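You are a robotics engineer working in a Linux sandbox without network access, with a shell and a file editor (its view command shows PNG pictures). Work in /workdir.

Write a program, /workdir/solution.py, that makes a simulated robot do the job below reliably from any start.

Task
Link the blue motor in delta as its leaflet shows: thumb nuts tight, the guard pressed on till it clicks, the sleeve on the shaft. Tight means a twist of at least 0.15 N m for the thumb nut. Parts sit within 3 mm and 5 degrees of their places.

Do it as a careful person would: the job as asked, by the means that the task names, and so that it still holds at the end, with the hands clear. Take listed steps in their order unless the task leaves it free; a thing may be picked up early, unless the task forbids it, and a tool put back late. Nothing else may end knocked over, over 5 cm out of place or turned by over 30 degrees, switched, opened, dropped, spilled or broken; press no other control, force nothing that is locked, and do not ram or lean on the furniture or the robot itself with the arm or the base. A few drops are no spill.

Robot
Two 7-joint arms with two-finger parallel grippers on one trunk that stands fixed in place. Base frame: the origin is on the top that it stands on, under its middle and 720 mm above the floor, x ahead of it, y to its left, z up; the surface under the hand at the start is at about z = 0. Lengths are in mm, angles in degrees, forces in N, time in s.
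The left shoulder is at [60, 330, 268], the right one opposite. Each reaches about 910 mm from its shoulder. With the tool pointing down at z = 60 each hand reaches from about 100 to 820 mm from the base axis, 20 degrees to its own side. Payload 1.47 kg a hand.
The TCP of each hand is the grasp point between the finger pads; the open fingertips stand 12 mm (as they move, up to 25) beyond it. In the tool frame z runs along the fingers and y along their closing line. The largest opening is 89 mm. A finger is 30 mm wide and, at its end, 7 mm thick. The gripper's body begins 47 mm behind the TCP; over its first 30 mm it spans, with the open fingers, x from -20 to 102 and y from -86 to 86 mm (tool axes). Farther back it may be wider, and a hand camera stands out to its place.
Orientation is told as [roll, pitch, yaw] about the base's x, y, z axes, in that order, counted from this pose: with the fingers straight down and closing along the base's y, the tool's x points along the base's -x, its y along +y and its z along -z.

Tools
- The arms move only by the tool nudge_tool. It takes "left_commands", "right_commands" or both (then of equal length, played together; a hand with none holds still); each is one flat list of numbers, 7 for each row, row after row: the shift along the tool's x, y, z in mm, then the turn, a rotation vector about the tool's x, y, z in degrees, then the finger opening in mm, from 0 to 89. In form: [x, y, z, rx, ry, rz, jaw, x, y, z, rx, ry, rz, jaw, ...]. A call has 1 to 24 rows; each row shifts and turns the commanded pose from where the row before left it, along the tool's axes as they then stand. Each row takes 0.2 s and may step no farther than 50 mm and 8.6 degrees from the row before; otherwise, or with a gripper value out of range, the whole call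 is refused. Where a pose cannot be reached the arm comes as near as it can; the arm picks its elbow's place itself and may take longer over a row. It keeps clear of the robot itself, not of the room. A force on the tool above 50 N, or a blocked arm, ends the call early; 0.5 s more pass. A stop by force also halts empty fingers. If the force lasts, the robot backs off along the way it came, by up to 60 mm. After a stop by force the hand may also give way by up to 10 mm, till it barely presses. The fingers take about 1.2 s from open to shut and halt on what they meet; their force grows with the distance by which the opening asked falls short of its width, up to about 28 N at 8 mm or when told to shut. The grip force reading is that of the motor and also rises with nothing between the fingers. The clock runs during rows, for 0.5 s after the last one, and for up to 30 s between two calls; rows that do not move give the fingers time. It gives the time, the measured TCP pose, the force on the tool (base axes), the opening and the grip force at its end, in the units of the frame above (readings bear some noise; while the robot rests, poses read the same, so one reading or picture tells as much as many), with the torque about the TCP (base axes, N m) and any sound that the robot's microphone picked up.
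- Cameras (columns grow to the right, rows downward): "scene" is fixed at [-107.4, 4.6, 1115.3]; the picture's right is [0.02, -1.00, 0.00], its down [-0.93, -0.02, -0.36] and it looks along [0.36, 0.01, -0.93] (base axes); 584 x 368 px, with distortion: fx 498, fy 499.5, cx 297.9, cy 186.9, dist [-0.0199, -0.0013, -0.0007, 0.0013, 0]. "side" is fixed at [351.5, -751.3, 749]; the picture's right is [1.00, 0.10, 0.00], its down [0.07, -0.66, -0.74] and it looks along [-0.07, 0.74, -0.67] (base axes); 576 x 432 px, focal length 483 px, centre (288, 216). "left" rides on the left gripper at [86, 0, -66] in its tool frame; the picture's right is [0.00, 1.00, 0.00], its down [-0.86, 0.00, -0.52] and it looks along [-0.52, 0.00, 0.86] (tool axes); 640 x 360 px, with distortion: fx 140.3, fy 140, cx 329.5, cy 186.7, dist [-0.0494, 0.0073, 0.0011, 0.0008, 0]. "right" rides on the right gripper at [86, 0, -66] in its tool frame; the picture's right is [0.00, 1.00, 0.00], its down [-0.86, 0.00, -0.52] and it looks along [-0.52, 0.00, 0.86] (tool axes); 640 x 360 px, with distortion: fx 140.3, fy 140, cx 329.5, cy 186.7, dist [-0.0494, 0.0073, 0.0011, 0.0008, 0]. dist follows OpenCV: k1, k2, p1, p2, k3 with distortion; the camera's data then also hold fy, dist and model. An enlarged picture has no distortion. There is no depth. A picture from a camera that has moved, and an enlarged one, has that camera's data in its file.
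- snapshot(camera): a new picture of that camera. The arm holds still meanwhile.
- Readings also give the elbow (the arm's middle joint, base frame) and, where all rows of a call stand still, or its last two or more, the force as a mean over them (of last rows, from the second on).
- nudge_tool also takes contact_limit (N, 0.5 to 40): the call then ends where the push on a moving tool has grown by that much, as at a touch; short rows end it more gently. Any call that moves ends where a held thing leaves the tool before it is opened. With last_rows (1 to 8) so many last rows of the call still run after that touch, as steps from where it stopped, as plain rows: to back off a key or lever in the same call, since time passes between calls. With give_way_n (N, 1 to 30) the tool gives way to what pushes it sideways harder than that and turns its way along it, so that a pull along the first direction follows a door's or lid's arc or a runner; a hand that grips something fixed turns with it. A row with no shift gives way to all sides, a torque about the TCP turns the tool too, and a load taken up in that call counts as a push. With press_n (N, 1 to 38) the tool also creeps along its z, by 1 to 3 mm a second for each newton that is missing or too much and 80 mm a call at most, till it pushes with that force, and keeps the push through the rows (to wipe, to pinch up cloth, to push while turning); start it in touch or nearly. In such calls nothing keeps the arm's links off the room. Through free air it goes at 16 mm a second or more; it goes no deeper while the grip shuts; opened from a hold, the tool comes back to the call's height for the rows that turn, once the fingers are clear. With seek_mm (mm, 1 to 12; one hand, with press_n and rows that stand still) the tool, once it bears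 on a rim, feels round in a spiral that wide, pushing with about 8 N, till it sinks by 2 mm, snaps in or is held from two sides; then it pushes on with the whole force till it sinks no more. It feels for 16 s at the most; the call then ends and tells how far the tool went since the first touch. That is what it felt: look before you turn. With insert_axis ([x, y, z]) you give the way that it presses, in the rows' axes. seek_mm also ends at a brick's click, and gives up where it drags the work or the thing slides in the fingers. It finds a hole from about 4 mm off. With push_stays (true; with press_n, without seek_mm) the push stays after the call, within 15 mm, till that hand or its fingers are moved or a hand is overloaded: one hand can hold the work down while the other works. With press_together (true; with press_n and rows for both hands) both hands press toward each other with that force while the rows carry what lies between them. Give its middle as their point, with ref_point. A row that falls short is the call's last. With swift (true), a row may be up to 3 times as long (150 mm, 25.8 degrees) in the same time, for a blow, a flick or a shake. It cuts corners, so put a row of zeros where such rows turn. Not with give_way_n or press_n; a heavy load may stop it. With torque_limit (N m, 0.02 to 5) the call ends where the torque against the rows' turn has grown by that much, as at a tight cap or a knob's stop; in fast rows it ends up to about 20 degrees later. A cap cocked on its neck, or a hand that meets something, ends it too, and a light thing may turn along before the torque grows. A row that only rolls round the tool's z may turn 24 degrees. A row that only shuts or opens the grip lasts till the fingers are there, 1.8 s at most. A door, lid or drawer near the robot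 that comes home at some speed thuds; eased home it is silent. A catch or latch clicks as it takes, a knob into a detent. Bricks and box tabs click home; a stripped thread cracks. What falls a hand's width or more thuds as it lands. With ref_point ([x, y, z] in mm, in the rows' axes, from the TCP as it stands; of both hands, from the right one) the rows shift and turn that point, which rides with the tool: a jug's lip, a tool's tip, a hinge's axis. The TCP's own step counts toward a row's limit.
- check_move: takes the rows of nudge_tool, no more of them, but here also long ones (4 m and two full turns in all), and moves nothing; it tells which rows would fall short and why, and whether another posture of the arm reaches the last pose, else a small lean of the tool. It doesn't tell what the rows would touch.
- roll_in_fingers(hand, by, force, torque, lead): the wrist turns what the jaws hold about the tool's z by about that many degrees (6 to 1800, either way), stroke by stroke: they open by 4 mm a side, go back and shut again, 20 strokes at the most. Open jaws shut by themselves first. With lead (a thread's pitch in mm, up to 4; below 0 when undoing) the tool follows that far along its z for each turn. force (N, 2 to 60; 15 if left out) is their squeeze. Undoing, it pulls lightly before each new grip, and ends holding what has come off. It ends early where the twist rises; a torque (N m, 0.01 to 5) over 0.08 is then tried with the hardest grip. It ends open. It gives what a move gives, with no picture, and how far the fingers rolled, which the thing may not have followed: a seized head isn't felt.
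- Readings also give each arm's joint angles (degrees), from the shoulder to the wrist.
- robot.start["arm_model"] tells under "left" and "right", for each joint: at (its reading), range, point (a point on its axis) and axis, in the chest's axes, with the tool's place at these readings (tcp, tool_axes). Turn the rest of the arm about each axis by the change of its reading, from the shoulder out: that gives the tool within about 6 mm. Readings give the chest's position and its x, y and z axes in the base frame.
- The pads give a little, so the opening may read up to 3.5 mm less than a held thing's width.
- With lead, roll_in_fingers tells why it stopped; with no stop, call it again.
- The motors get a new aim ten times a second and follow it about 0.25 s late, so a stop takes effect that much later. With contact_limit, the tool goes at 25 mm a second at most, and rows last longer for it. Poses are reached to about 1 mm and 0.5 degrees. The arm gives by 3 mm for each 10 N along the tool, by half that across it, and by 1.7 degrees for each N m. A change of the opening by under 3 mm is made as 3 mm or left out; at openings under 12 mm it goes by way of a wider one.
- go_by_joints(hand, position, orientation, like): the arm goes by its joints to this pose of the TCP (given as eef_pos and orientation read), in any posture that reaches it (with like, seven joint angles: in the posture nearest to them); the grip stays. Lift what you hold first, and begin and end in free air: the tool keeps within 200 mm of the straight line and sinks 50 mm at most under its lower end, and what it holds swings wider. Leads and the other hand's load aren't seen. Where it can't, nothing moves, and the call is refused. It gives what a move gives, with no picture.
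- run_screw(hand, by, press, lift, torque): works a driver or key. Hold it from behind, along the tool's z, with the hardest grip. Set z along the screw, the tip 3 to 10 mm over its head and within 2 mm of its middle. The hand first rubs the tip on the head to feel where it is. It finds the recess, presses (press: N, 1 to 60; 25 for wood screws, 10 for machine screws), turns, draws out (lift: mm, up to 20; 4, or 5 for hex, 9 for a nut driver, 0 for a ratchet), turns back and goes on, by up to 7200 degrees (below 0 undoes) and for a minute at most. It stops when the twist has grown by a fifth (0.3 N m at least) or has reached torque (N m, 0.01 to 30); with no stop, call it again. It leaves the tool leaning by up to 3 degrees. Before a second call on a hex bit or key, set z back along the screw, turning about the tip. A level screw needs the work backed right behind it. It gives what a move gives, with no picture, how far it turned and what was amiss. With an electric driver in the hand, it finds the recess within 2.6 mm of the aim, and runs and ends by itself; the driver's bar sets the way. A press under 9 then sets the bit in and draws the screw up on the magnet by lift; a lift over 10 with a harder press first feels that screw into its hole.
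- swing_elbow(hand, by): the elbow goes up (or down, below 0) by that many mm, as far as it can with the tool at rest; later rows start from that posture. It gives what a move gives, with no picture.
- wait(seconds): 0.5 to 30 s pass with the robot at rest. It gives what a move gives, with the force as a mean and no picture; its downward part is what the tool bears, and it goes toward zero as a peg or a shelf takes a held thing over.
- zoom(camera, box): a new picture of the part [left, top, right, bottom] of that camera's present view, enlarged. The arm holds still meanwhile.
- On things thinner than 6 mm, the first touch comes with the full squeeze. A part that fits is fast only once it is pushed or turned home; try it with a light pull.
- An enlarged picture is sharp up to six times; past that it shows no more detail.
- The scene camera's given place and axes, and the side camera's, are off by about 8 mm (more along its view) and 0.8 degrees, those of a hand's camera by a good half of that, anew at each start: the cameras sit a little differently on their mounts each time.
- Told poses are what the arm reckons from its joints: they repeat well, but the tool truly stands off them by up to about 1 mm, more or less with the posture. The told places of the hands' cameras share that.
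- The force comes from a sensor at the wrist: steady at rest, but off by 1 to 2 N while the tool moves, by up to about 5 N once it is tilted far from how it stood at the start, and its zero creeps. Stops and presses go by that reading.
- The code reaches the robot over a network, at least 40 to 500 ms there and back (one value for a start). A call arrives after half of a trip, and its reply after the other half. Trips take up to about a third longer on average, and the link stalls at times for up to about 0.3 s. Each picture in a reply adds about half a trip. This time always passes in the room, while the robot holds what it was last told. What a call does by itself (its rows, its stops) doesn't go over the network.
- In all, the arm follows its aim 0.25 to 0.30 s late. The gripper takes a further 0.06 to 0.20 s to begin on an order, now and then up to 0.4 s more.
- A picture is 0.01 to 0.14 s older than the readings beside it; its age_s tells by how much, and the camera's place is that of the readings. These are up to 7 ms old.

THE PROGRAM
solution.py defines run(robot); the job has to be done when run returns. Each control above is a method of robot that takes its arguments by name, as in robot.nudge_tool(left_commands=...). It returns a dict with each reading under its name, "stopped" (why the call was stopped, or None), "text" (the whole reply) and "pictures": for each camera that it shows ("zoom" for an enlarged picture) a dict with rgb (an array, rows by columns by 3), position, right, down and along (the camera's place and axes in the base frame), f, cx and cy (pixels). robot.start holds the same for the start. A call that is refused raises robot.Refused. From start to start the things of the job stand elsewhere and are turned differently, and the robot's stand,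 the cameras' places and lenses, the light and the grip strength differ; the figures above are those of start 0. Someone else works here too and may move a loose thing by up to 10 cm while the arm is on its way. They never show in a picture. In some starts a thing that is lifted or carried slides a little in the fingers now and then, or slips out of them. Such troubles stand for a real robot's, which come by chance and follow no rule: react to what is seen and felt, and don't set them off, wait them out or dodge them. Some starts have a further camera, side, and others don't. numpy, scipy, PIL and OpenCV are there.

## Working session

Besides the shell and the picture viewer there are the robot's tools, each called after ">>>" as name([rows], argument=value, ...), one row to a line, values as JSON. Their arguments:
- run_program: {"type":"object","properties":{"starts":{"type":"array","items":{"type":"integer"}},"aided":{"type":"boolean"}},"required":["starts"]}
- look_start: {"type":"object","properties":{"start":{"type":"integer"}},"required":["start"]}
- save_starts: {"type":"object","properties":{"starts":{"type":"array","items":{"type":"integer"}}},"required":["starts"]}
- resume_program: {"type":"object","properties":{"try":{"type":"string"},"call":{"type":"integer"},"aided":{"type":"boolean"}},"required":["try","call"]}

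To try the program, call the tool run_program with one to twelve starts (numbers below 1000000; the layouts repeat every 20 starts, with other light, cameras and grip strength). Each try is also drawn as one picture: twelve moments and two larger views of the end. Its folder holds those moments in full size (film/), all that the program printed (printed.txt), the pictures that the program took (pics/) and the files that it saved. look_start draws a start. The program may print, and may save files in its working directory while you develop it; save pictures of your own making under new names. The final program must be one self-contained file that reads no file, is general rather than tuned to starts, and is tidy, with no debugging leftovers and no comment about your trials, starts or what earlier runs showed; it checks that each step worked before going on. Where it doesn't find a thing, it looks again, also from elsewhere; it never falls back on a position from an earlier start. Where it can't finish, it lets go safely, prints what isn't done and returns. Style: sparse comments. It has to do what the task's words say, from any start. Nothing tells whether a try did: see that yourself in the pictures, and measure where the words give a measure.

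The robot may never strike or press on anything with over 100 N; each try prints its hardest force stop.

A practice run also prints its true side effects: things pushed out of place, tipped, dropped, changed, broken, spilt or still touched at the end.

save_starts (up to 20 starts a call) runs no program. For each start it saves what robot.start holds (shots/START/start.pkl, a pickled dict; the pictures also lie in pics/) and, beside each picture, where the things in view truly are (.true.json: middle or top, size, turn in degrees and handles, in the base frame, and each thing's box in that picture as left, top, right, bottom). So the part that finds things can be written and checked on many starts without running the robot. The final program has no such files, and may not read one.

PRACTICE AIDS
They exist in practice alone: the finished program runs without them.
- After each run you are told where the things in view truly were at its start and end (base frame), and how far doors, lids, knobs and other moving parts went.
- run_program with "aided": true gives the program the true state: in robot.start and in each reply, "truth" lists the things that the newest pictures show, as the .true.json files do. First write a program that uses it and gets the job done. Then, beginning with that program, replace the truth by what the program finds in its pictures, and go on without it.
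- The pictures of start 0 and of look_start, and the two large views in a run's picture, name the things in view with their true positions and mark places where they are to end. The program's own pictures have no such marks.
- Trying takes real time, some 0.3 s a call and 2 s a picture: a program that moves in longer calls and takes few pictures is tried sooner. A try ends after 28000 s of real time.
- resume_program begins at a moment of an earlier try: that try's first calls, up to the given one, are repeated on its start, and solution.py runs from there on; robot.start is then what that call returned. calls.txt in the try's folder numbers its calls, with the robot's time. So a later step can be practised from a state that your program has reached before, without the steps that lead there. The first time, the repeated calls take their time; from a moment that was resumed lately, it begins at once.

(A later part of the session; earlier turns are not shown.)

View /workdir/runs/033_start231/film.png

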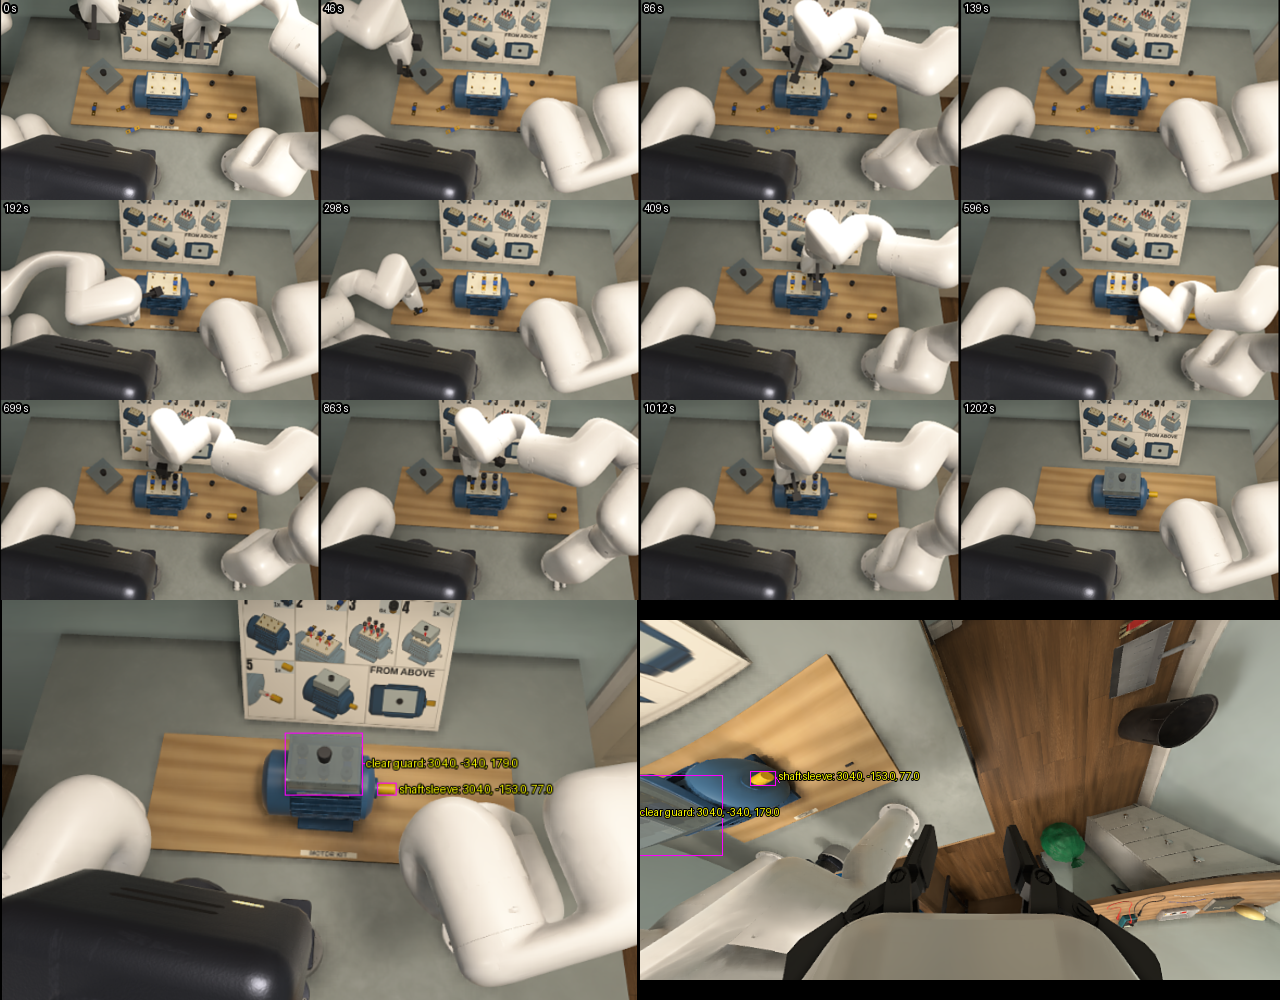

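```bash
cd /workdir; sed -n 150,268p runs/033_start231/log.txt | cut -c1-260
```

```text
  #168 t=165.4 l n=2 [303.1, -80.7, 210.3] [0.0, -6.0, -180.0] F [0.0, 0.3, -0.1] Tz 0.0 o 20.8 q 52 5 6 114 5 65 55 ez 556   
  #169 t=166.7 l n=1 [303.2, -79.9, 235.7] [0.0, -6.0, -180.0] F [0.1, 0.3, 0.0] Tz 0.0 o 44.9 q 52 4 6 111 5 69 55 ez 557   
link_lies_at -> #170 True [-0.2 -0.6  0.1] z[0. 0. 1.] x-0.1 0.92 | [ 0.7 -0.6  1.4] z[-0.01  0.    1.  ] x-0.1 0.95
finish_part -> True
attempt -> True
attempt ======== link 2 t=166.7 real=447 cpu=69
  #173 t=169.6 l n=1 [303.1, -79.9, 235.5] [0.0, -6.0, -180.0] F [0.1, 0.3, 0.1] Tz 0.0 o 24.8 q 52 4 6 111 5 69 55 ez 557   
  #174 t=171.2 l n=0 [156.3, 64.6, 180.2] [-17.5, 0.0, 118.1] F [0.1, 0.3, 0.0] Tz -0.01 o 24.8 q 77 -30 5 153 -16 64 27 ez 547 {'like': '80 -30 2 153 -17 64 28'}  
  #176 t=172.3 l n=2 [156.5, 64.8, 106.9] [-17.7, 0.0, 118.0] F [0.4, 0.7, 0.1] Tz -0.02 o 24.8 q 74 -21 6 160 -19 49 32 ez 560   
  #177 t=173.5 l n=1 [156.3, 64.1, 91.7] [-17.6, 0.1, 118.0] F [0.0, 0.1, -0.1] Tz -0.01 o 24.8 q 74 -18 7 160 -21 45 34 ez 562 {'contact_limit': 8}  
approach -> True
examine -> #178 link [168.5  72.9  11.1] tilt 20 x114 merit 0.88
recheck -> True
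  #180 t=178.0 l n=1 [154.5, 65.0, 91.8] [-17.6, 0.1, 117.5] F [0.2, 0.2, 0.0] Tz 0.0 o 24.8 q 74 -19 7 161 -20 45 34 ez 562   
approach -> True
pick left link hold 0 [162.4  70.   32.2] z[ 0.27  0.14 -0.95] x-62.7
  #181 t=180.4 l n=5 [160.1, 69.4, 45.8] [-17.6, 0.1, 117.6] F [0.0, 0.2, 0.2] Tz -0.01 o 24.8 q 70 -10 8 163 -28 35 40 ez 566 {'contact_limit': 6}  
  #182 t=182.1 l n=5 [162.7, 70.1, 31.6] [-17.6, 0.0, 117.6] F [-0.1, 0.2, -0.4] Tz -0.02 o 24.8 q 68 -6 8 163 -32 32 42 ez 565 {'contact_limit': 6}  
  #183 t=183.3 l n=1 [162.8, 69.6, 31.9] [-17.6, -0.1, 117.4] F [0.1, 0.0, 0.4] Tz -0.01 o 15.2 q 68 -6 8 163 -32 32 42 ez 565   
  #184 t=184.7 l n=4 [153.7, 66.0, 91.7] [-17.6, -0.1, 117.4] F [0.1, 0.1, -0.3] Tz -0.01 o 15.2 q 75 -19 6 161 -21 46 34 ez 562   
sight_held [ 1.1 -0.  26.8] z[-0.16  0.   -0.99] x-180.0
sight_held -> #185 True [ 1.3  0.1 26.6] z[-0.16 -0.   -0.99] x-179.9 0.85
pick -> True
line_up -> False
put_down 
  #188 t=192.3 l n=4 [153.8, 65.7, 279.5] [-18.0, -0.1, 117.3] F [0.2, 0.6, -0.4] Tz -0.03 o 15.2 q 78 -35 5 140 -14 81 22 ez 537   
  #189 t=194.5 l n=0 [543.4, 286.1, 280.0] [-0.1, -9.1, 135.1] F [0.0, 0.3, -0.4] Tz -0.01 o 14.9 q 8 7 0 98 -6 81 -36 ez 552 {'like': '8 7 -0 98 -5 81 -36'}  
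  #191 t=195.4 l n=1 [543.1, 285.2, 279.7] [-0.1, -9.0, 135.1] F [0.0, 0.4, -0.2] Tz 0.0 o 14.9 q 8 7 0 98 -6 81 -36 ez 552   
  #192 t=203.7 l n=5 [543.5, 285.3, 87.4] [-0.1, -9.0, 135.1] F [0.1, 0.4, 0.0] Tz 0.0 o 14.9 q 8 19 -0 116 -7 52 -33 ez 529 {'contact_limit': 8}  
  #193 t=206.3 l n=6 [540.3, 287.9, 37.3] [-0.1, -9.1, 135.1] F [0.0, 0.5, 0.2] Tz 0.01 o 0.0 q 7 24 -0 118 -8 45 -32 ez 515 {'contact_limit': 6} {'stopped': 'stopped in row 6 (left hand): the held thing left the tool; the commanded pose is now the measured on
  #194 t=207.5 l n=6 [540.4, 287.8, 37.1] [-0.1, -9.0, 135.1] F [0.2, 0.4, 0.5] Tz 0.01 o 0.0 q 7 24 -0 118 -8 45 -32 ez 515 {'contact_limit': 4} {'stopped': 'stopped in row 3 (left hand): the force on the tool changed by as much as was asked; the commanded po
  #195 t=208.7 l n=1 [540.3, 287.8, 37.0] [-0.1, -9.0, 135.1] F [0.1, 0.4, 0.1] Tz 0.0 o 24.8 q 7 24 -0 118 -8 45 -32 ez 515   
  #196 t=209.9 l n=3 [543.9, 285.5, 87.7] [-0.2, -9.0, 135.1] F [0.2, 0.3, 0.1] Tz 0.0 o 24.8 q 7 19 0 116 -7 52 -33 ez 529   
put_down -> [537.9 290.9  -0.3] z[-0.  0.  1.] x134.9
attempt -> False
attempt ======== link 2 t=209.9 real=525 cpu=80
  #198 t=211.5 l n=2 [537.3, 290.7, 87.0] [0.1, 0.2, 134.8] F [0.0, 0.3, 0.1] Tz 0.0 o 24.8 q 3 13 1 126 -0 41 -40 ez 541   
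approach -> True
examine -> #199 link [538.3 289.7   5.1] tilt 0 x135 merit 0.92
recheck -> True
  #201 t=214.1 l n=1 [538.8, 290.0, 87.0] [0.1, 0.1, 135.3] F [0.0, 0.3, 0.1] Tz 0.0 o 24.8 q 3 14 1 125 -0 41 -40 ez 540   
approach -> True
pick left link hold 0 [538.3 289.7  27.3] z[ 0.  0. -1.] x-44.8
  #202 t=216.6 l n=5 [538.0, 289.8, 40.9] [0.1, 0.1, 135.3] F [0.0, 0.4, -0.1] Tz 0.0 o 24.8 q 3 19 1 126 -0 34 -40 ez 527 {'contact_limit': 6}  
  #203 t=218.2 l n=5 [538.1, 290.1, 27.3] [0.1, 0.1, 135.3] F [0.0, 0.3, 0.0] Tz 0.01 o 24.8 q 3 21 1 126 -1 32 -40 ez 522 {'contact_limit': 6}  
  #204 t=219.6 l n=1 [538.2, 290.0, 27.4] [-0.2, -0.2, 135.3] F [0.1, 0.3, -0.1] Tz 0.0 o 14.9 q 4 21 1 126 -1 32 -39 ez 522   
  #205 t=221.0 l n=4 [538.5, 289.5, 87.2] [-0.2, -0.2, 135.3] F [0.0, 0.3, -0.3] Tz 0.0 o 14.9 q 4 14 1 125 -1 41 -39 ez 540   
sight_held [ 0.4 -0.  27.6] z[ 0.  0. -1.] x-180.0
sight_held -> #206 True [ 0.6  0.1 27.1] z[ 0. -0. -1.] x180.0 0.85
pick -> True
  #209 t=223.1 l n=4 [538.4, 289.4, 245.1] [-0.2, -0.3, 135.3] F [0.1, 0.4, -0.5] Tz 0.0 o 14.9 q 3 1 2 112 -0 66 -40 ez 560   
  #210 t=225.8 l n=0 [303.4, -40.0, 244.9] [-0.1, 0.2, 179.9] F [0.0, 0.4, -0.3] Tz 0.0 o 14.9 q 48 -6 8 120 1 65 56 ez 565 {'like': '56 -6 0 120 -0 65 57'}  
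  #212 t=226.7 l n=1 [303.7, -40.5, 210.3] [0.0, 0.0, -179.6] F [0.2, 0.3, 0.0] Tz 0.0 o 14.9 q 48 -4 8 124 1 60 56 ez 564   
  #213 t=227.7 l n=1 [303.6, -38.8, 200.7] [-0.1, -0.1, -179.6] F [0.2, 0.3, -0.1] Tz 0.0 o 14.9 q 48 -3 8 125 1 58 56 ez 564 {'contact_limit': 8}  
sight_held [ 0.6  0.1 27.1] z[ 0. -0. -1.] x180.0
sight_held -> #214 True [ 0.6  0.1 26.9] z[-0. -0. -1.] x180.0 0.84
sight_motor -> #215 True [305.  -40.  155.7] z[ 0. -0.  1.] x0.1 0.9
  #217 t=229.1 l n=1 [304.5, -40.2, 202.5] [0.0, -0.1, -179.6] F [0.1, 0.4, -0.1] Tz -0.01 o 14.9 q 48 -3 8 125 1 58 56 ez 563   
line_up -> [304.4 -39.9 182.6] z[-0.  0. -1.] x0.1
  #218 t=230.7 l n=9 [305.1, -40.4, 195.2] [-0.1, -0.1, -179.6] F [0.2, 0.8, 0.6] Tz -0.01 o 14.9 q 48 -3 8 126 1 57 56 ez 563 {'contact_limit': 5} {'stopped': 'stopped in row 6 (left hand): the force on the tool changed by as much as was asked; the commanded 
  #219 t=233.3 l n=10 [305.6, -40.7, 195.3] [0.2, -0.1, -179.6] F [-0.1, 2.0, 8.6] Tz -0.05 o 14.9 q 48 -3 8 126 1 57 56 ez 563 {'press_n': 8}  
  #220 t=238.6 l n=5 [303.8, -39.7, 182.3] [1.2, 0.0, -179.6] F [-0.1, 0.3, 0.4] Tz 0.0 o 14.9 q 48 -3 9 128 1 54 56 ez 563 {'press_n': 8, 'seek_mm': 4} {'stopped': 'stopped in row 5 (left hand): it sank and bears again, or is held from two sides; the commande
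insert -> True off [-0.61  0.24 -0.34] load [-0.2 -0.1  0.5]
  #221 t=239.6 l n=1 [303.7, -39.7, 182.2] [1.2, 0.0, -179.6] F [0.1, 0.3, 0.0] Tz 0.0 o 20.8 q 48 -3 9 128 1 54 56 ez 563   
  #222 t=240.6 l n=2 [303.4, -39.8, 207.6] [1.3, 0.0, -179.6] F [0.0, 0.4, -0.1] Tz -0.01 o 20.8 q 47 -5 9 126 2 58 56 ez 564   
  #223 t=242.0 l n=1 [303.7, -40.3, 232.2] [1.3, 0.0, -179.6] F [0.1, 0.4, 0.0] Tz -0.01 o 44.9 q 47 -6 9 123 2 62 56 ez 565   
link_lies_at -> #224 True [-0.5 -0.4  0.1] z[0. 0. 1.] x0.3 0.94 | [ 0.7 -0.4  1.9] z[-0.01  0.01  1.  ] x0.4 0.91
finish_part -> True
attempt -> True
attempt ======== link 3 t=242.0 real=578 cpu=83
  #227 t=244.8 l n=1 [303.7, -40.2, 232.2] [1.3, 0.0, -179.6] F [0.0, 0.3, 0.0] Tz -0.01 o 24.8 q 47 -6 9 123 2 62 56 ez 565   
  #228 t=247.5 l n=0 [254.2, 125.0, 180.0] [0.1, -11.9, -63.7] F [0.0, 0.4, -0.1] Tz 0.0 o 24.8 q 41 -47 4 166 9 50 155 ez 507 {'like': '43 -47 1 166 6 50 157'}  
  #230 t=248.6 l n=2 [254.5, 124.7, 99.1] [-0.2, -11.9, -63.7] F [0.2, 0.4, -0.2] Tz 0.0 o 24.8 q 42 -33 4 174 13 29 151 ez 542   
approach -> True
examine -> #231 link [257.5 119.5  15.1] tilt 0 x116 merit 0.92
recheck -> True
  #233 t=252.1 l n=1 [253.8, 125.7, 98.1] [0.3, -12.2, -64.3] F [-0.1, 0.2, 0.1] Tz 0.0 o 24.8 q 42 -34 4 174 13 28 151 ez 541   
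approach -> True
pick left link hold 0 [257.1 120.1  39.1] z[ 0.09 -0.19 -0.98] x115.8
  #234 t=254.6 l n=5 [256.4, 120.5, 52.8] [0.3, -12.2, -64.3] F [0.1, 0.2, 0.2] Tz 0.0 o 24.8 q 46 -19 2 175 18 12 148 ez 562 {'contact_limit': 6}  
  #235 t=256.2 l n=5 [257.0, 119.5, 39.2] [-0.2, -12.1, -64.2] F [-0.1, 0.3, 0.0] Tz 0.0 o 24.8 q 50 -14 -1 174 21 8 145 ez 565 {'contact_limit': 6}  
  #236 t=257.6 l n=1 [256.9, 119.5, 39.1] [-0.2, -12.1, -64.2] F [-0.1, 0.4, 0.0] Tz 0.01 o 0.0 q 50 -14 -1 174 21 8 145 ez 565   
  #237 t=259.0 l n=1 [256.9, 119.5, 39.0] [-0.2, -12.0, -64.2] F [-0.2, 0.3, 0.1] Tz 0.01 o 24.8 q 50 -14 -1 174 21 8 145 ez 565   
  #238 t=260.4 l n=4 [254.8, 125.8, 98.6] [-0.1, -12.1, -64.2] F [-0.1, 0.3, 0.0] Tz 0.0 o 24.8 q 43 -33 3 174 12 28 151 ez 541   
pick -> WARN
attempt -> False
attempt ======== link 3 t=260.4 real=596 cpu=87
  #241 t=263.1 l n=1 [254.8, 125.7, 98.4] [-0.2, -12.1, -64.2] F [0.0, 0.3, 0.0] Tz 0.0 o 24.8 q 43 -33 3 174 12 28 151 ez 542   
  #242 t=264.1 l n=0 [252.4, 130.8, 96.9] [-0.1, -0.2, -64.2] F [0.1, 0.3, 0.1] Tz 0.0 o 24.8 q 44 -26 3 166 2 40 160 ez 555 {'like': '46 -26 0 165 0 40 162'}  
  #244 t=265.1 l n=1 [252.6, 129.5, 97.9] [0.1, 0.3, -64.2] F [0.0, 0.4, 0.0] Tz -0.01 o 24.8 q 43 -25 3 165 2 41 161 ez 555   
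approach -> True
examine -> #245 link [254.9 109.6  17. ] tilt 90 x88 merit 0.00
look_again WARN link [257.46 119.48  15.1 ]
look_from [-47.27 159.6 ]
  #248 t=268.3 l n=1 [252.2, 129.6, 130.0] [0.1, 0.1, -64.2] F [0.0, 0.3, 0.1] Tz 0.0 o 88.8 q 43 -31 4 162 2 48 160 ez 546   
  #249 t=270.6 l n=0 [257.7, 33.4, 284.7] [0.2, -0.2, -89.9] F [0.0, 0.3, 0.1] Tz 0.0 o 88.8 q 55 -24 1 131 0 73 146 ez 557 {'like': '56 -24 0 131 0 73 146'}  
  #251 t=272.2 l n=1 [257.7, 34.1, 284.8] [-0.4, 0.2, -89.9] F [0.0, 0.3, 0.1] Tz 0.0 o 88.8 q 55 -24 1 130 1 74 146 ez 558   
examine -> #253 link [236.7 205.7  15.1] tilt 0 x116 merit 0.96
examine -> #254 nut [539.2 156.1  10.6] tilt 90 x103 merit 0.35
examine -> #254 guard [489.5 161.4  28.3] tilt 0 x0 merit 0.21
examine -> #255 nut [504.6 164.3  10.6] tilt 90 x105 merit 0.27
examine -> #255 guard [469.9 159.8  28.3] tilt 0 x0 merit 0.08
examine -> #256 sleeve [ 421.5 -163.2   20.6] tilt 90 x-44 merit 0.13
examine -> #256 nut [ 426.  -163.6   20. ] tilt 90 x-66 merit 0.06
examine -> #257 sleeve [ 421.8 -192.1   20.6] tilt 90 x-60 merit 0.13
examine -> #257 nut [ 425.9 -175.    20. ] tilt 90 x48 merit 0.07
examine -> #258 sleeve [419.5 156.   20.6] tilt 90 x-45 merit 0.10
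examine -> #258 nut [415.6 161.8  22.8] tilt 106 x-44 merit 0.13
examine -> #259 sleeve [421.1 -95.2  20.6] tilt 90 x-76 merit 0.14
examine -> #259 nut [424.1 -82.5  20. ] tilt 90 x84 merit 0.06
examine -> #260 sleeve [420.8 -65.9  20.6] tilt 90 x-45 merit 0.14
examine -> #260 nut [423.8 -50.9  20. ] tilt 90 x82 merit 0.06
examine -> #261 sleeve [421.  -72.4  20.6] tilt 90 x-50 merit 0.14
examine -> #261 nut [424.2 -57.3  20. ] tilt 90 x89 merit 0.05
examine -> #262 sleeve [ 421.3 -131.2   20.6] tilt 90 x-7 merit 0.14
examine -> #262 nut [ 424.6 -109.7   20. ] tilt 90 x74 merit 0.06
look_from -> guard[388, 209, 38] nut[207, -76, 21] nut[435, -313, 21] nut[181, -183, 21] nut[240, -220, 21] nut[383, -234, 21] nut[275, -358, 21] sleeve[246, -312, 21] link[237, 206, 15]
recheck -> WARN gone
attempt -> False
```

```bash
cd /workdir; sed -n 1185,1237p runs/033_start229/log.txt | cut -c1-240; echo; sed -n 998,1030p runs/033_start226/log.txt | cut -c1-300
```

```text
  #1139 t=1511.3 r n=0 [250.4, -198.7, 179.9] [0.2, -12.2, 89.3] F [-0.5, 0.3, 0.7] Tz -0.05 o 22.0 q 20 -57 5 168 17 64 106 ez 473 {'like': '19 -57 5 168 17 64 106'}  
  #1141 t=1512.5 r n=2 [251.2, -198.6, 129.2] [-0.1, -12.0, 89.5] F [-0.1, 1.0, 0.1] Tz -0.02 o 22.0 q 21 -52 6 175 20 53 104 ez 491   
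  #1142 t=1514.3 r n=1 [250.6, -198.3, 98.9] [0.0, -12.0, 89.0] F [-0.4, 0.8, 0.2] Tz -0.03 o 22.0 q 22 -46 7 178 22 44 103 ez 509 {'contact_limit': 8}  
sight_held [-14.2  -0.   26.2] z[ 0.98  0.   -0.21] x-180.0
sight_held -> #1143 True [-14.2  -0.   26.2] z[ 0.98  0.   -0.21] x-180.0 0.74
sight_shaft -> #1144 [254.9 -39.7 154.6] z[0. 0. 1.] x-0.7 0.44
  #1146 t=1515.9 r n=1 [252.7, -198.6, 97.7] [0.0, -12.0, 89.0] F [-0.2, 0.6, 0.2] Tz -0.04 o 22.0 q 22 -45 7 178 22 43 102 ez 512   
sight_held [-14.2  -0.   26.2] z[ 0.98  0.   -0.21] x-180.0
sight_held -> #1147 True [-14.2  -0.   26.2] z[ 0.98  0.   -0.21] x-180.0 0.75
sight_shaft -> #1148 [254.4 -39.7 154.6] z[0. 0. 1.] x-0.7 0.42
  #1150 t=1517.5 r n=1 [252.7, -198.6, 97.8] [0.0, -12.0, 89.0] F [-0.4, 0.9, 0.3] Tz -0.05 o 22.0 q 22 -45 7 178 22 43 102 ez 512   
line_up -> [ 252.9 -160.5   98.3] z[ 0.    0.21 -0.98] x-90.7
  #1151 t=1519.4 r n=17 [252.4, -187.5, 97.9] [0.0, -11.9, 89.4] F [-0.1, -0.3, 0.3] Tz -0.03 o 22.0 q 24 -43 8 177 24 42 104 ez 518 {'contact_limit': 5} {'stopped': 'stopped in row 6 (right hand): the force on the tool changed by as much a
  #1152 t=1522.0 r n=10 [252.3, -187.4, 97.8] [0.0, -11.7, 89.4] F [0.7, -7.4, 1.5] Tz -0.03 o 22.0 q 24 -43 8 177 24 42 104 ez 518 {'press_n': 8}  
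  #1153 t=1528.8 r n=5 [252.5, -159.6, 99.7] [0.7, -12.3, 89.4] F [-0.6, -0.1, 0.3] Tz -0.04 o 22.0 q 27 -38 11 174 27 40 106 ez 531 {'press_n': 8, 'seek_mm': 4} {'stopped': 'stopped in row 5 (right hand): it sank and bears again, or is hel
insert -> True off [-0.39  0.89  1.4 ] load [-0.2 -1.   0. ]
  #1154 t=1529.8 r n=1 [252.5, -159.6, 99.6] [0.7, -12.3, 89.4] F [-0.4, 1.0, 0.5] Tz -0.04 o 27.6 q 27 -38 11 174 27 40 106 ez 531   
  #1155 t=1531.0 r n=3 [252.4, -160.0, 149.7] [0.6, -12.3, 89.4] F [-0.4, 0.7, 0.3] Tz -0.04 o 27.6 q 24 -47 10 169 23 53 109 ez 506   
  #1158 t=1532.9 l n=1 [150.3, 601.2, 289.8] [-0.1, 0.1, -160.1] F [0.6, -0.6, -0.2] Tz 0.0 o 0.0 q -73 -39 1 140 0 78 -52 ez 530   
  #1159 t=1535.4 l n=0 [352.5, 387.5, 206.5] [8.4, -0.5, -127.5] F [0.5, -0.3, -0.5] Tz 0.0 o 0.0 q -14 -38 -2 155 7 58 34 ez 531 {'like': '-14 -38 -2 155 7 58 34'}  
  #1160 t=1538.0 l n=0 [256.1, 121.4, 129.9] [-0.1, -14.9, -90.7] F [0.3, -0.4, -0.2] Tz -0.01 o 0.0 q 45 -37 -5 170 13 39 120 ez 533 {'like': '45 -37 -5 170 14 38 120'}  
  #1162 t=1539.0 l n=1 [257.1, 120.2, 95.7] [-0.1, -15.0, -90.7] F [0.4, 0.0, -0.2] Tz -0.01 o 0.0 q 48 -30 -7 172 17 29 117 ez 549   
  #1163 t=1541.7 l n=17 [256.2, 95.1, 94.2] [0.0, -14.9, -90.8] F [1.0, 0.2, -0.2] Tz -0.01 o 0.0 q 50 -25 -4 169 20 26 119 ez 556 {'contact_limit': 3.5} {'stopped': 'stopped in row 11 (left hand): the force on the tool changed by as much a
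lay_on -> touch at 0.9
  #1166 t=1543.3 r n=1 [252.4, -160.2, 180.3] [0.7, -12.3, 89.4] F [0.0, 0.6, 0.3] Tz -0.03 o 0.0 q 23 -50 10 166 21 60 110 ez 496   
REFUSED go_by_joints it found no way there; nothing moved
  #1167 t=1544.6 r n=0 [252.0, -189.3, 137.4] [1.3, -13.9, 90.3] F [-0.4, 0.5, 0.3] Tz -0.03 o 0.0 q 7 -52 20 172 35 59 92 ez 488 {'like': '8 -52 20 172 35 59 92'}  
REFUSED go_by_joints it found no way there; nothing moved
  #1168 t=1545.7 r n=0 [252.2, -207.8, 115.9] [1.2, -14.4, 89.9] F [-0.4, 0.7, 0.6] Tz -0.03 o 0.0 q -0 -52 25 175 41 59 84 ez 485 {'like': '-0 -53 26 175 41 59 83'}  
REFUSED go_by_joints it found no way there; nothing moved
travel NO right [ 252.1 -229.6   95.1] z[ 0.    0.26 -0.97] x-90.7
  #1171 t=1546.8 r n=1 [252.2, -207.9, 130.4] [1.0, -14.4, 89.8] F [-0.2, 0.8, 0.1] Tz -0.04 o 0.0 q -1 -55 24 173 39 62 85 ez 475   
  #1172 t=1548.4 r n=0 [251.6, -226.5, 98.1] [0.0, -5.3, 89.3] F [-0.4, 0.4, 0.1] Tz -0.03 o 0.0 q 28 -47 -5 178 1 47 114 ez 506 {'like': '28 -47 -5 178 1 47 115'}  
  #1174 t=1549.3 r n=1 [252.8, -225.1, 98.4] [0.0, -4.8, 89.3] F [-0.5, 0.3, 0.1] Tz -0.04 o 0.0 q 28 -46 -5 177 1 47 115 ez 509   
  #1175 t=1552.6 r n=21 [253.4, -191.4, 98.6] [-0.1, -4.7, 89.3] F [0.4, -1.1, 0.6] Tz -0.04 o 0.0 q 33 -40 -0 174 5 43 120 ez 526 {'contact_limit': 3.5} {'stopped': 'stopped in row 14 (right hand): the force on the tool changed by as much 
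lay_on -> touch at -1.5
  #1176 t=1557.3 r n=20 [251.0, -186.6, 99.0] [0.5, -3.2, 88.9] F [1.7, -37.3, 11.4] Tz -0.05 o 0.0 q 34 -38 2 173 5 44 122 ez 530 {'press_n': 38}  ('L', [256.3, 98.7, 95.0], [1.8, 11.7, 3.0])
  #1177 t=1558.3 r n=2 [253.4, -201.6, 101.4] [0.0, -4.9, 89.3] F [-0.5, 0.5, -0.1] Tz -0.04 o 0.0 q 32 -42 -1 175 5 45 118 ez 519   
  #1178 t=1559.5 l n=3 [256.3, 98.5, 95.1] [-0.2, -14.4, -90.4] F [1.8, 18.2, 5.6] Tz -0.04 o 0.0 q 50 -25 -4 169 19 27 119 ez 555   
  #1179 t=1560.5 l n=2 [256.4, 118.3, 95.9] [-0.1, -14.5, -90.6] F [-0.1, -0.1, -0.5] Tz 0.0 o 0.0 q 47 -29 -5 171 17 29 117 ez 549   
  #1180 t=1561.5 r n=2 [253.4, -171.3, 146.4] [0.0, -4.6, 89.2] F [-0.3, 0.6, 0.2] Tz -0.04 o 40.3 q 34 -44 3 168 7 54 122 ez 515   
push_home -> True [254.4 -39.7 154.6] z[0. 0. 1.] x-0.7 sleeve [ 4.3  2.6 -1.4] z[0.05 0.01 1.  ] x5.3
finish_part -> True
attempt -> True
  #1184 t=1563.1 l n=2 [256.6, 118.7, 180.4] [0.0, -14.5, -90.6] F [0.3, -0.3, -0.5] Tz -0.01 o 0.0 q 43 -43 -3 164 12 50 123 ez 518   
  #1185 t=1565.6 l n=0 [345.4, 388.7, 233.5] [7.7, -0.5, -126.6] F [0.2, 0.0, -0.5] Tz -0.01 o 0.0 q -15 -41 -1 152 6 65 35 ez 525 {'like': '-15 -41 -1 152 6 64 36'}  
  #1186 t=1568.1 l n=0 [149.6, 600.7, 290.1] [0.1, 0.1, -159.8] F [0.3, -0.1, -0.4] Tz -0.01 o 0.0 q -73 -39 1 140 1 78 -52 ez 530 {'like': '-72 -39 0 140 0 78 -52'}  
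  #1188 t=1569.0 l n=1 [150.3, 599.6, 289.8] [0.0, 0.0, -160.3] F [0.4, 0.0, -1.0] Tz -0.01 o 0.0 q -72 -39 1 140 0 78 -52 ez 529   
  #1191 t=1570.1 r n=1 [253.3, -171.5, 146.3] [0.0, -4.7, 89.2] F [-0.2, 0.4, 0.3] Tz -0.03 o 60.5 q 34 -44 3 168 7 54 122 ez 515   
  #1192 t=1572.6 r n=0 [323.4, -403.0, 217.5] [-2.7, -0.4, 125.5] F [-0.4, 0.6, -0.1] Tz -0.04 o 60.5 q -19 -41 2 154 4 66 35 ez 522 {'like': '-19 -41 2 154 4 66 35'}  
  #1193 t=1575.1 r n=0 [150.0, -600.2, 290.1] [-0.2, 0.0, 159.9] F [-0.3, 0.3, -0.1] Tz -0.03 o 60.5 q -73 -39 1 140 1 79 -52 ez 530 {'like': '-72 -39 0 140 0 78 -52'}  
  #1195 t=1576.0 r n=1 [150.0, -600.1, 289.9] [0.3, 0.1, 159.9] F [0.0, 0.6, -0.1] Tz -0.03 o 60.5 q -73 -39 1 140 0 78 -52 ez 529   
END real=2536 cpu=336

  #962 t=1346.2 l n=5 [324.2, 225.5, 75.2] [0.2, 0.1, 98.6] F [-0.5, 0.0, -0.4] Tz 0.0 o 35.6 q 22 -20 -0 165 0 34 -60 ez 562 {'contact_limit': 6}  
  #963 t=1347.8 l n=1 [324.1, 225.5, 75.2] [0.2, 0.1, 98.6] F [-0.7, -0.3, -0.1] Tz -0.05 o 25.1 q 22 -20 -0 165 0 34 -60 ez 562   
  #964 t=1349.3 l n=4 [324.2, 225.8, 135.0] [0.2, 0.1, 98.6] F [-0.6, -0.4, -1.3] Tz 0.0 o 25.1 q 22 -30 -0 161 0 49 -60 ez 548   
sight_held [-0.6  0.  66.3] z[ 0. -0. -1.] x150.0
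sight_held -> #965 True [-0.8 -0.4 65.7] z[-0.    0.01 -1.  ] x149.8 0.91
pick -> True
  #968 t=1351.3 l n=3 [323.8, 225.8, 244.3] [0.3, 0.1, 98.6] F [-0.7, 0.4, -1.4] Tz -0.01 o 25.1 q 22 -38 -0 148 -0 71 -60 ez 530   
  #969 t=1353.2 l n=0 [322.1, 109.0, 269.1] [-0.3, -0.3, 121.7] F [-0.5, 0.8, 0.0] Tz -0.02 o 0.0 q 40 -26 0 135 -0 71 -18 ez 554 {'like': '62 -12 0 121 0 71 31'} {'stopped': 'stopped (left hand): the held thing left the tool; the commanded pose is now the measured one', 'heard': 'thud', 'stopped (l
travel NO left [253.9 -39.2 256.8] z[-0. -0. -1.] x-30.7
line_up -> False
look_for_dropped WARN
  #970 t=1354.6 l n=1 [321.9, 110.7, 288.1] [-0.2, -0.2, 121.7] F [-0.6, -0.3, 0.0] Tz 0.0 o 60.1 q 40 -27 0 132 -0 74 -18 ez 553   
examine -> #972 guard [328.4 133.7  36.9] tilt 0 x163 merit 0.94
examine -> #973 guard [418.2 155.9  27.5] tilt 0 x149 merit 0.02
examine -> #974 sleeve [376.5 112.9  19.8] tilt 90 x127 merit 0.10
  #977 t=1358.8 l n=1 [321.9, 110.7, 288.0] [-0.2, -0.2, 121.7] F [-0.7, -0.3, -0.1] Tz 0.0 o 60.1 q 40 -27 0 132 -0 74 -18 ez 553   
  #978 t=1360.3 l n=0 [239.2, -12.6, 249.7] [0.0, 0.1, 117.5] F [-0.4, 0.1, -0.1] Tz 0.0 o 60.1 q 60 -17 2 131 1 66 -1 ez 564 {'like': '62 -17 0 131 0 66 -0'}  
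  #980 t=1361.4 l n=1 [239.1, -11.4, 250.1] [0.1, 0.1, 117.6] F [-0.5, 0.3, 0.0] Tz 0.0 o 60.1 q 60 -17 2 131 1 66 -1 ez 564   
sight_motor -> #981 True [253.1 -39.1 155. ] z[0. 0. 1.] x-0.5 0.89
examine -> #983 guard [290.6 -82.8 192.8] tilt 0 x90 merit 0.18
examine -> #984 guard [288.9 -93.3 192.3] tilt 0 x-0 merit 0.23
examine -> #985 guard [ 250.7 -108.5  189.9] tilt 0 x-0 merit 0.23
examine -> #986 guard [301.1 -23.2 193.7] tilt 0 x60 merit 0.23
examine -> #987 sleeve [320.1 -29.6 165.9] tilt 90 x78 merit 0.10
examine -> #988 sleeve [222.   14.8 176.9] tilt 90 x87 merit 0.12
attempt -> False
attempt ======== guard t=1361.4 real=2242 cpu=239
  #990 t=1370.3 l n=1 [239.6, -13.1, 250.1] [-0.2, -0.3, 117.6] F [-0.4, 0.0, -0.2] Tz 0.0 o 60.1 q 60 -16 2 130 0 67 -0 ez 564   
sight_motor -> #991 True [253.3 -39.1 154.9] z[0. 0. 1.] x-0.5 0.89
  #994 t=1373.2 l n=1 [239.6, -13.0, 280.1] [-0.2, -0.3, 118.1] F [-0.5, 0.0, -0.4] Tz -0.01 o 36.0 q 60 -17 2 126 0 72 0 ez 563   
  #995 t=1375.0 l n=0 [328.2, 133.7, 179.5] [-0.1, 0.1, 103.2] F [-0.5, 0.1, -0.1] Tz 0.0 o 36.0 q 36 -24 0 148 0 55 -41 ez 557 {'like': '36 -24 0 148 0 55 -41'}  
  #997 t=1376.1 l n=1 [328.5, 133.8, 135.4] [0.1, -0.2, 103.2] F [-0.4, -0.1, 0.3] Tz 0.0 o 36.0 q 36 -19 1 152 0 47 -41 ez 562   
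approach -> True
```

```bash
cd /workdir; cat src/a_geom.py src/b_view.py; grep -ho "'heard': '[^']*'" runs/033_start*/log.txt runs/029_start*/log.txt | sort | uniq -c
```

```text
"""Links the motor in delta: three links, six thumb nuts, the guard and the shaft sleeve.

Poses are 4x4 matrices in mm. The motor's frame has its origin in the middle of the
terminal plate's top, z up and the shaft toward -y.
"""
import collections
import functools
import heapq
import itertools

import cv2
import numpy as np
from numpy.linalg import inv, norm
from scipy import ndimage
from scipy.optimize import least_squares
from scipy.spatial import ConvexHull
from scipy.spatial.transform import Rotation

X, Y, Z = np.eye(3)


# ---------------------------------------------------------------- poses

def frame(position=(0, 0, 0), axes=np.eye(3)):
    pose = np.eye(4)
    pose[:3, :3], pose[:3, 3] = axes, position
    return pose


def shift(x=0.0, y=0.0, z=0.0):
    return frame((x, y, z))


def turn(axis, degrees=1.0):
    return frame(axes=cv2.Rodrigues(np.multiply(axis, np.radians(degrees)))[0])


def apply(pose, points):
    return np.asarray(points, float) @ pose[:3, :3].T + pose[:3, 3]


def rotvec(pose):
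    return Rotation.from_matrix(pose[:3, :3]).as_rotvec(degrees=True)


def unit(vector):
    return vector / norm(vector)


def angle(a, b):
    return np.degrees(np.arccos(np.clip(unit(a) @ unit(b), -1, 1)))


def heading(vector):
    return np.degrees(np.arctan2(vector[1], vector[0]))


def wrap(degrees):
    return (degrees + 180) % 360 - 180


def swing(a, b):
    """The shortest turn that takes direction a to direction b."""
    axis = np.cross(a, b)
    return turn(axis / norm(axis) if norm(axis) > 1e-9 else X, angle(a, b))


def pointing_down(position, toward):
    """A tool pose with the fingers down and the camera's side toward that heading."""
    return frame(position) @ turn(Z, toward) @ turn(X, 180)


def above(tool, distance=60):
    """The tool pose drawn back, midway between straight up and along its fingers."""
    return frame(distance * unit(Z - tool[:3, 2])) @ tool


def bearing(tool):
    """Where the camera's side of a tool would face with its lean taken out."""
    return heading((tool[0, 0] - tool[1, 1], tool[1, 0] + tool[0, 1]))


def gap(a, b):
    return norm(a[:3, 3] - b[:3, 3])


# ---------------------------------------------------------------- pictures

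class View:
    """A picture with its camera; that of a hand follows the arm's present calibration."""

    def __init__(self, picture, arm=None, tool=None):
        self.arm, self.tool = arm, tool
        self.jaw = arm.opening if arm else None
        self.rgb = cv2.GaussianBlur(np.asarray(picture['rgb'], np.float32), (0, 0), 0.8)
        self.focal = np.array([picture['f'], picture.get('fy', picture['f'])], float)
        self.centre = np.array([picture['cx'], picture['cy']], float)
        self.dist = picture.get('dist')
        self.told = frame(picture['position'],
                          np.c_[picture['right'], picture['down'], picture['along']])

    @property
    def pose(self):
        return self.tool @ self.arm.mount if self.arm else self.told

    @property
    def white(self):
        return self.arm.white if self.arm else np.ones(3, np.float32)

    def pixels(self, local):
        xy = local[..., :2] / np.maximum(local[..., 2:], 1e-3)
        if self.dist is not None:
            r2 = np.minimum((xy ** 2).sum(-1, keepdims=True), 9)
            xy = xy * (1 + self.dist[0] * r2 + self.dist[1] * r2 ** 2)
        return xy * self.focal + self.centre

    def project(self, points):
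        return self.pixels(apply(inv(self.pose), points))

    def ray(self, uv):
        way = self.pose[:3, :3] @ [*((np.asarray(uv) - self.centre) / self.focal), 1]
        return way / norm(way)

    def at_height(self, uv, z):
        eye, way = self.pose[:3, 3], self.ray(uv)
        return eye + way * (z - eye[2]) / min(way[2], -1e-3)

    def scale(self, point):
        """Pixels per mm at that point."""
        return self.focal[0] / max(apply(inv(self.pose), point)[2], 1)

    def shows(self, uv, margin=0):
        height, width = self.rgb.shape[:2]
        return np.all((uv >= margin) & (uv <= np.array([width, height]) - 1 - margin), axis=-1)

    def sample(self, uv):
        colours = cv2.remap(self.rgb, uv.astype(np.float32), None, cv2.INTER_LINEAR,
                            borderMode=cv2.BORDER_REPLICATE)
        return colours / self.white


def find_plate(views):
    """The place where a light patch is flanked by the motor's blue, summed over views."""
    grid = np.stack(np.meshgrid(np.arange(100, 600, 2.5), np.arange(-450, 450, 2.5),
                                [PLATE_Z], indexing='ij'), -1)[:, :, 0]
    total = np.zeros(grid.shape[:2])
    for view in views:
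        uv = view.project(grid)
        rgb = view.sample(uv) * view.shows(uv)[..., None]
        blue = (rgb[..., 2] > 1.35 * rgb[..., 0] + 4).astype(float)
        light = ((rgb.min(-1) > 70) & (rgb[..., 0] > 0.9 * rgb[..., 2])
                 & (rgb[..., 2] > 0.58 * rgb[..., 0])).astype(float)
        ends = ndimage.uniform_filter(blue, (24, 12))
        flanks = np.sqrt(np.abs(np.roll(ends, 32, 1) * np.roll(ends, -30, 1)))
        total += ndimage.uniform_filter(light, (32, 44)) ** 3 * flanks
    total = ndimage.gaussian_filter(total, 2)
    best = np.unravel_index(total.argmax(), total.shape)
    return grid[best] if total[best] > 0.15 else None


     23 'heard': 'snap'
      4 'heard': 'thud'
```

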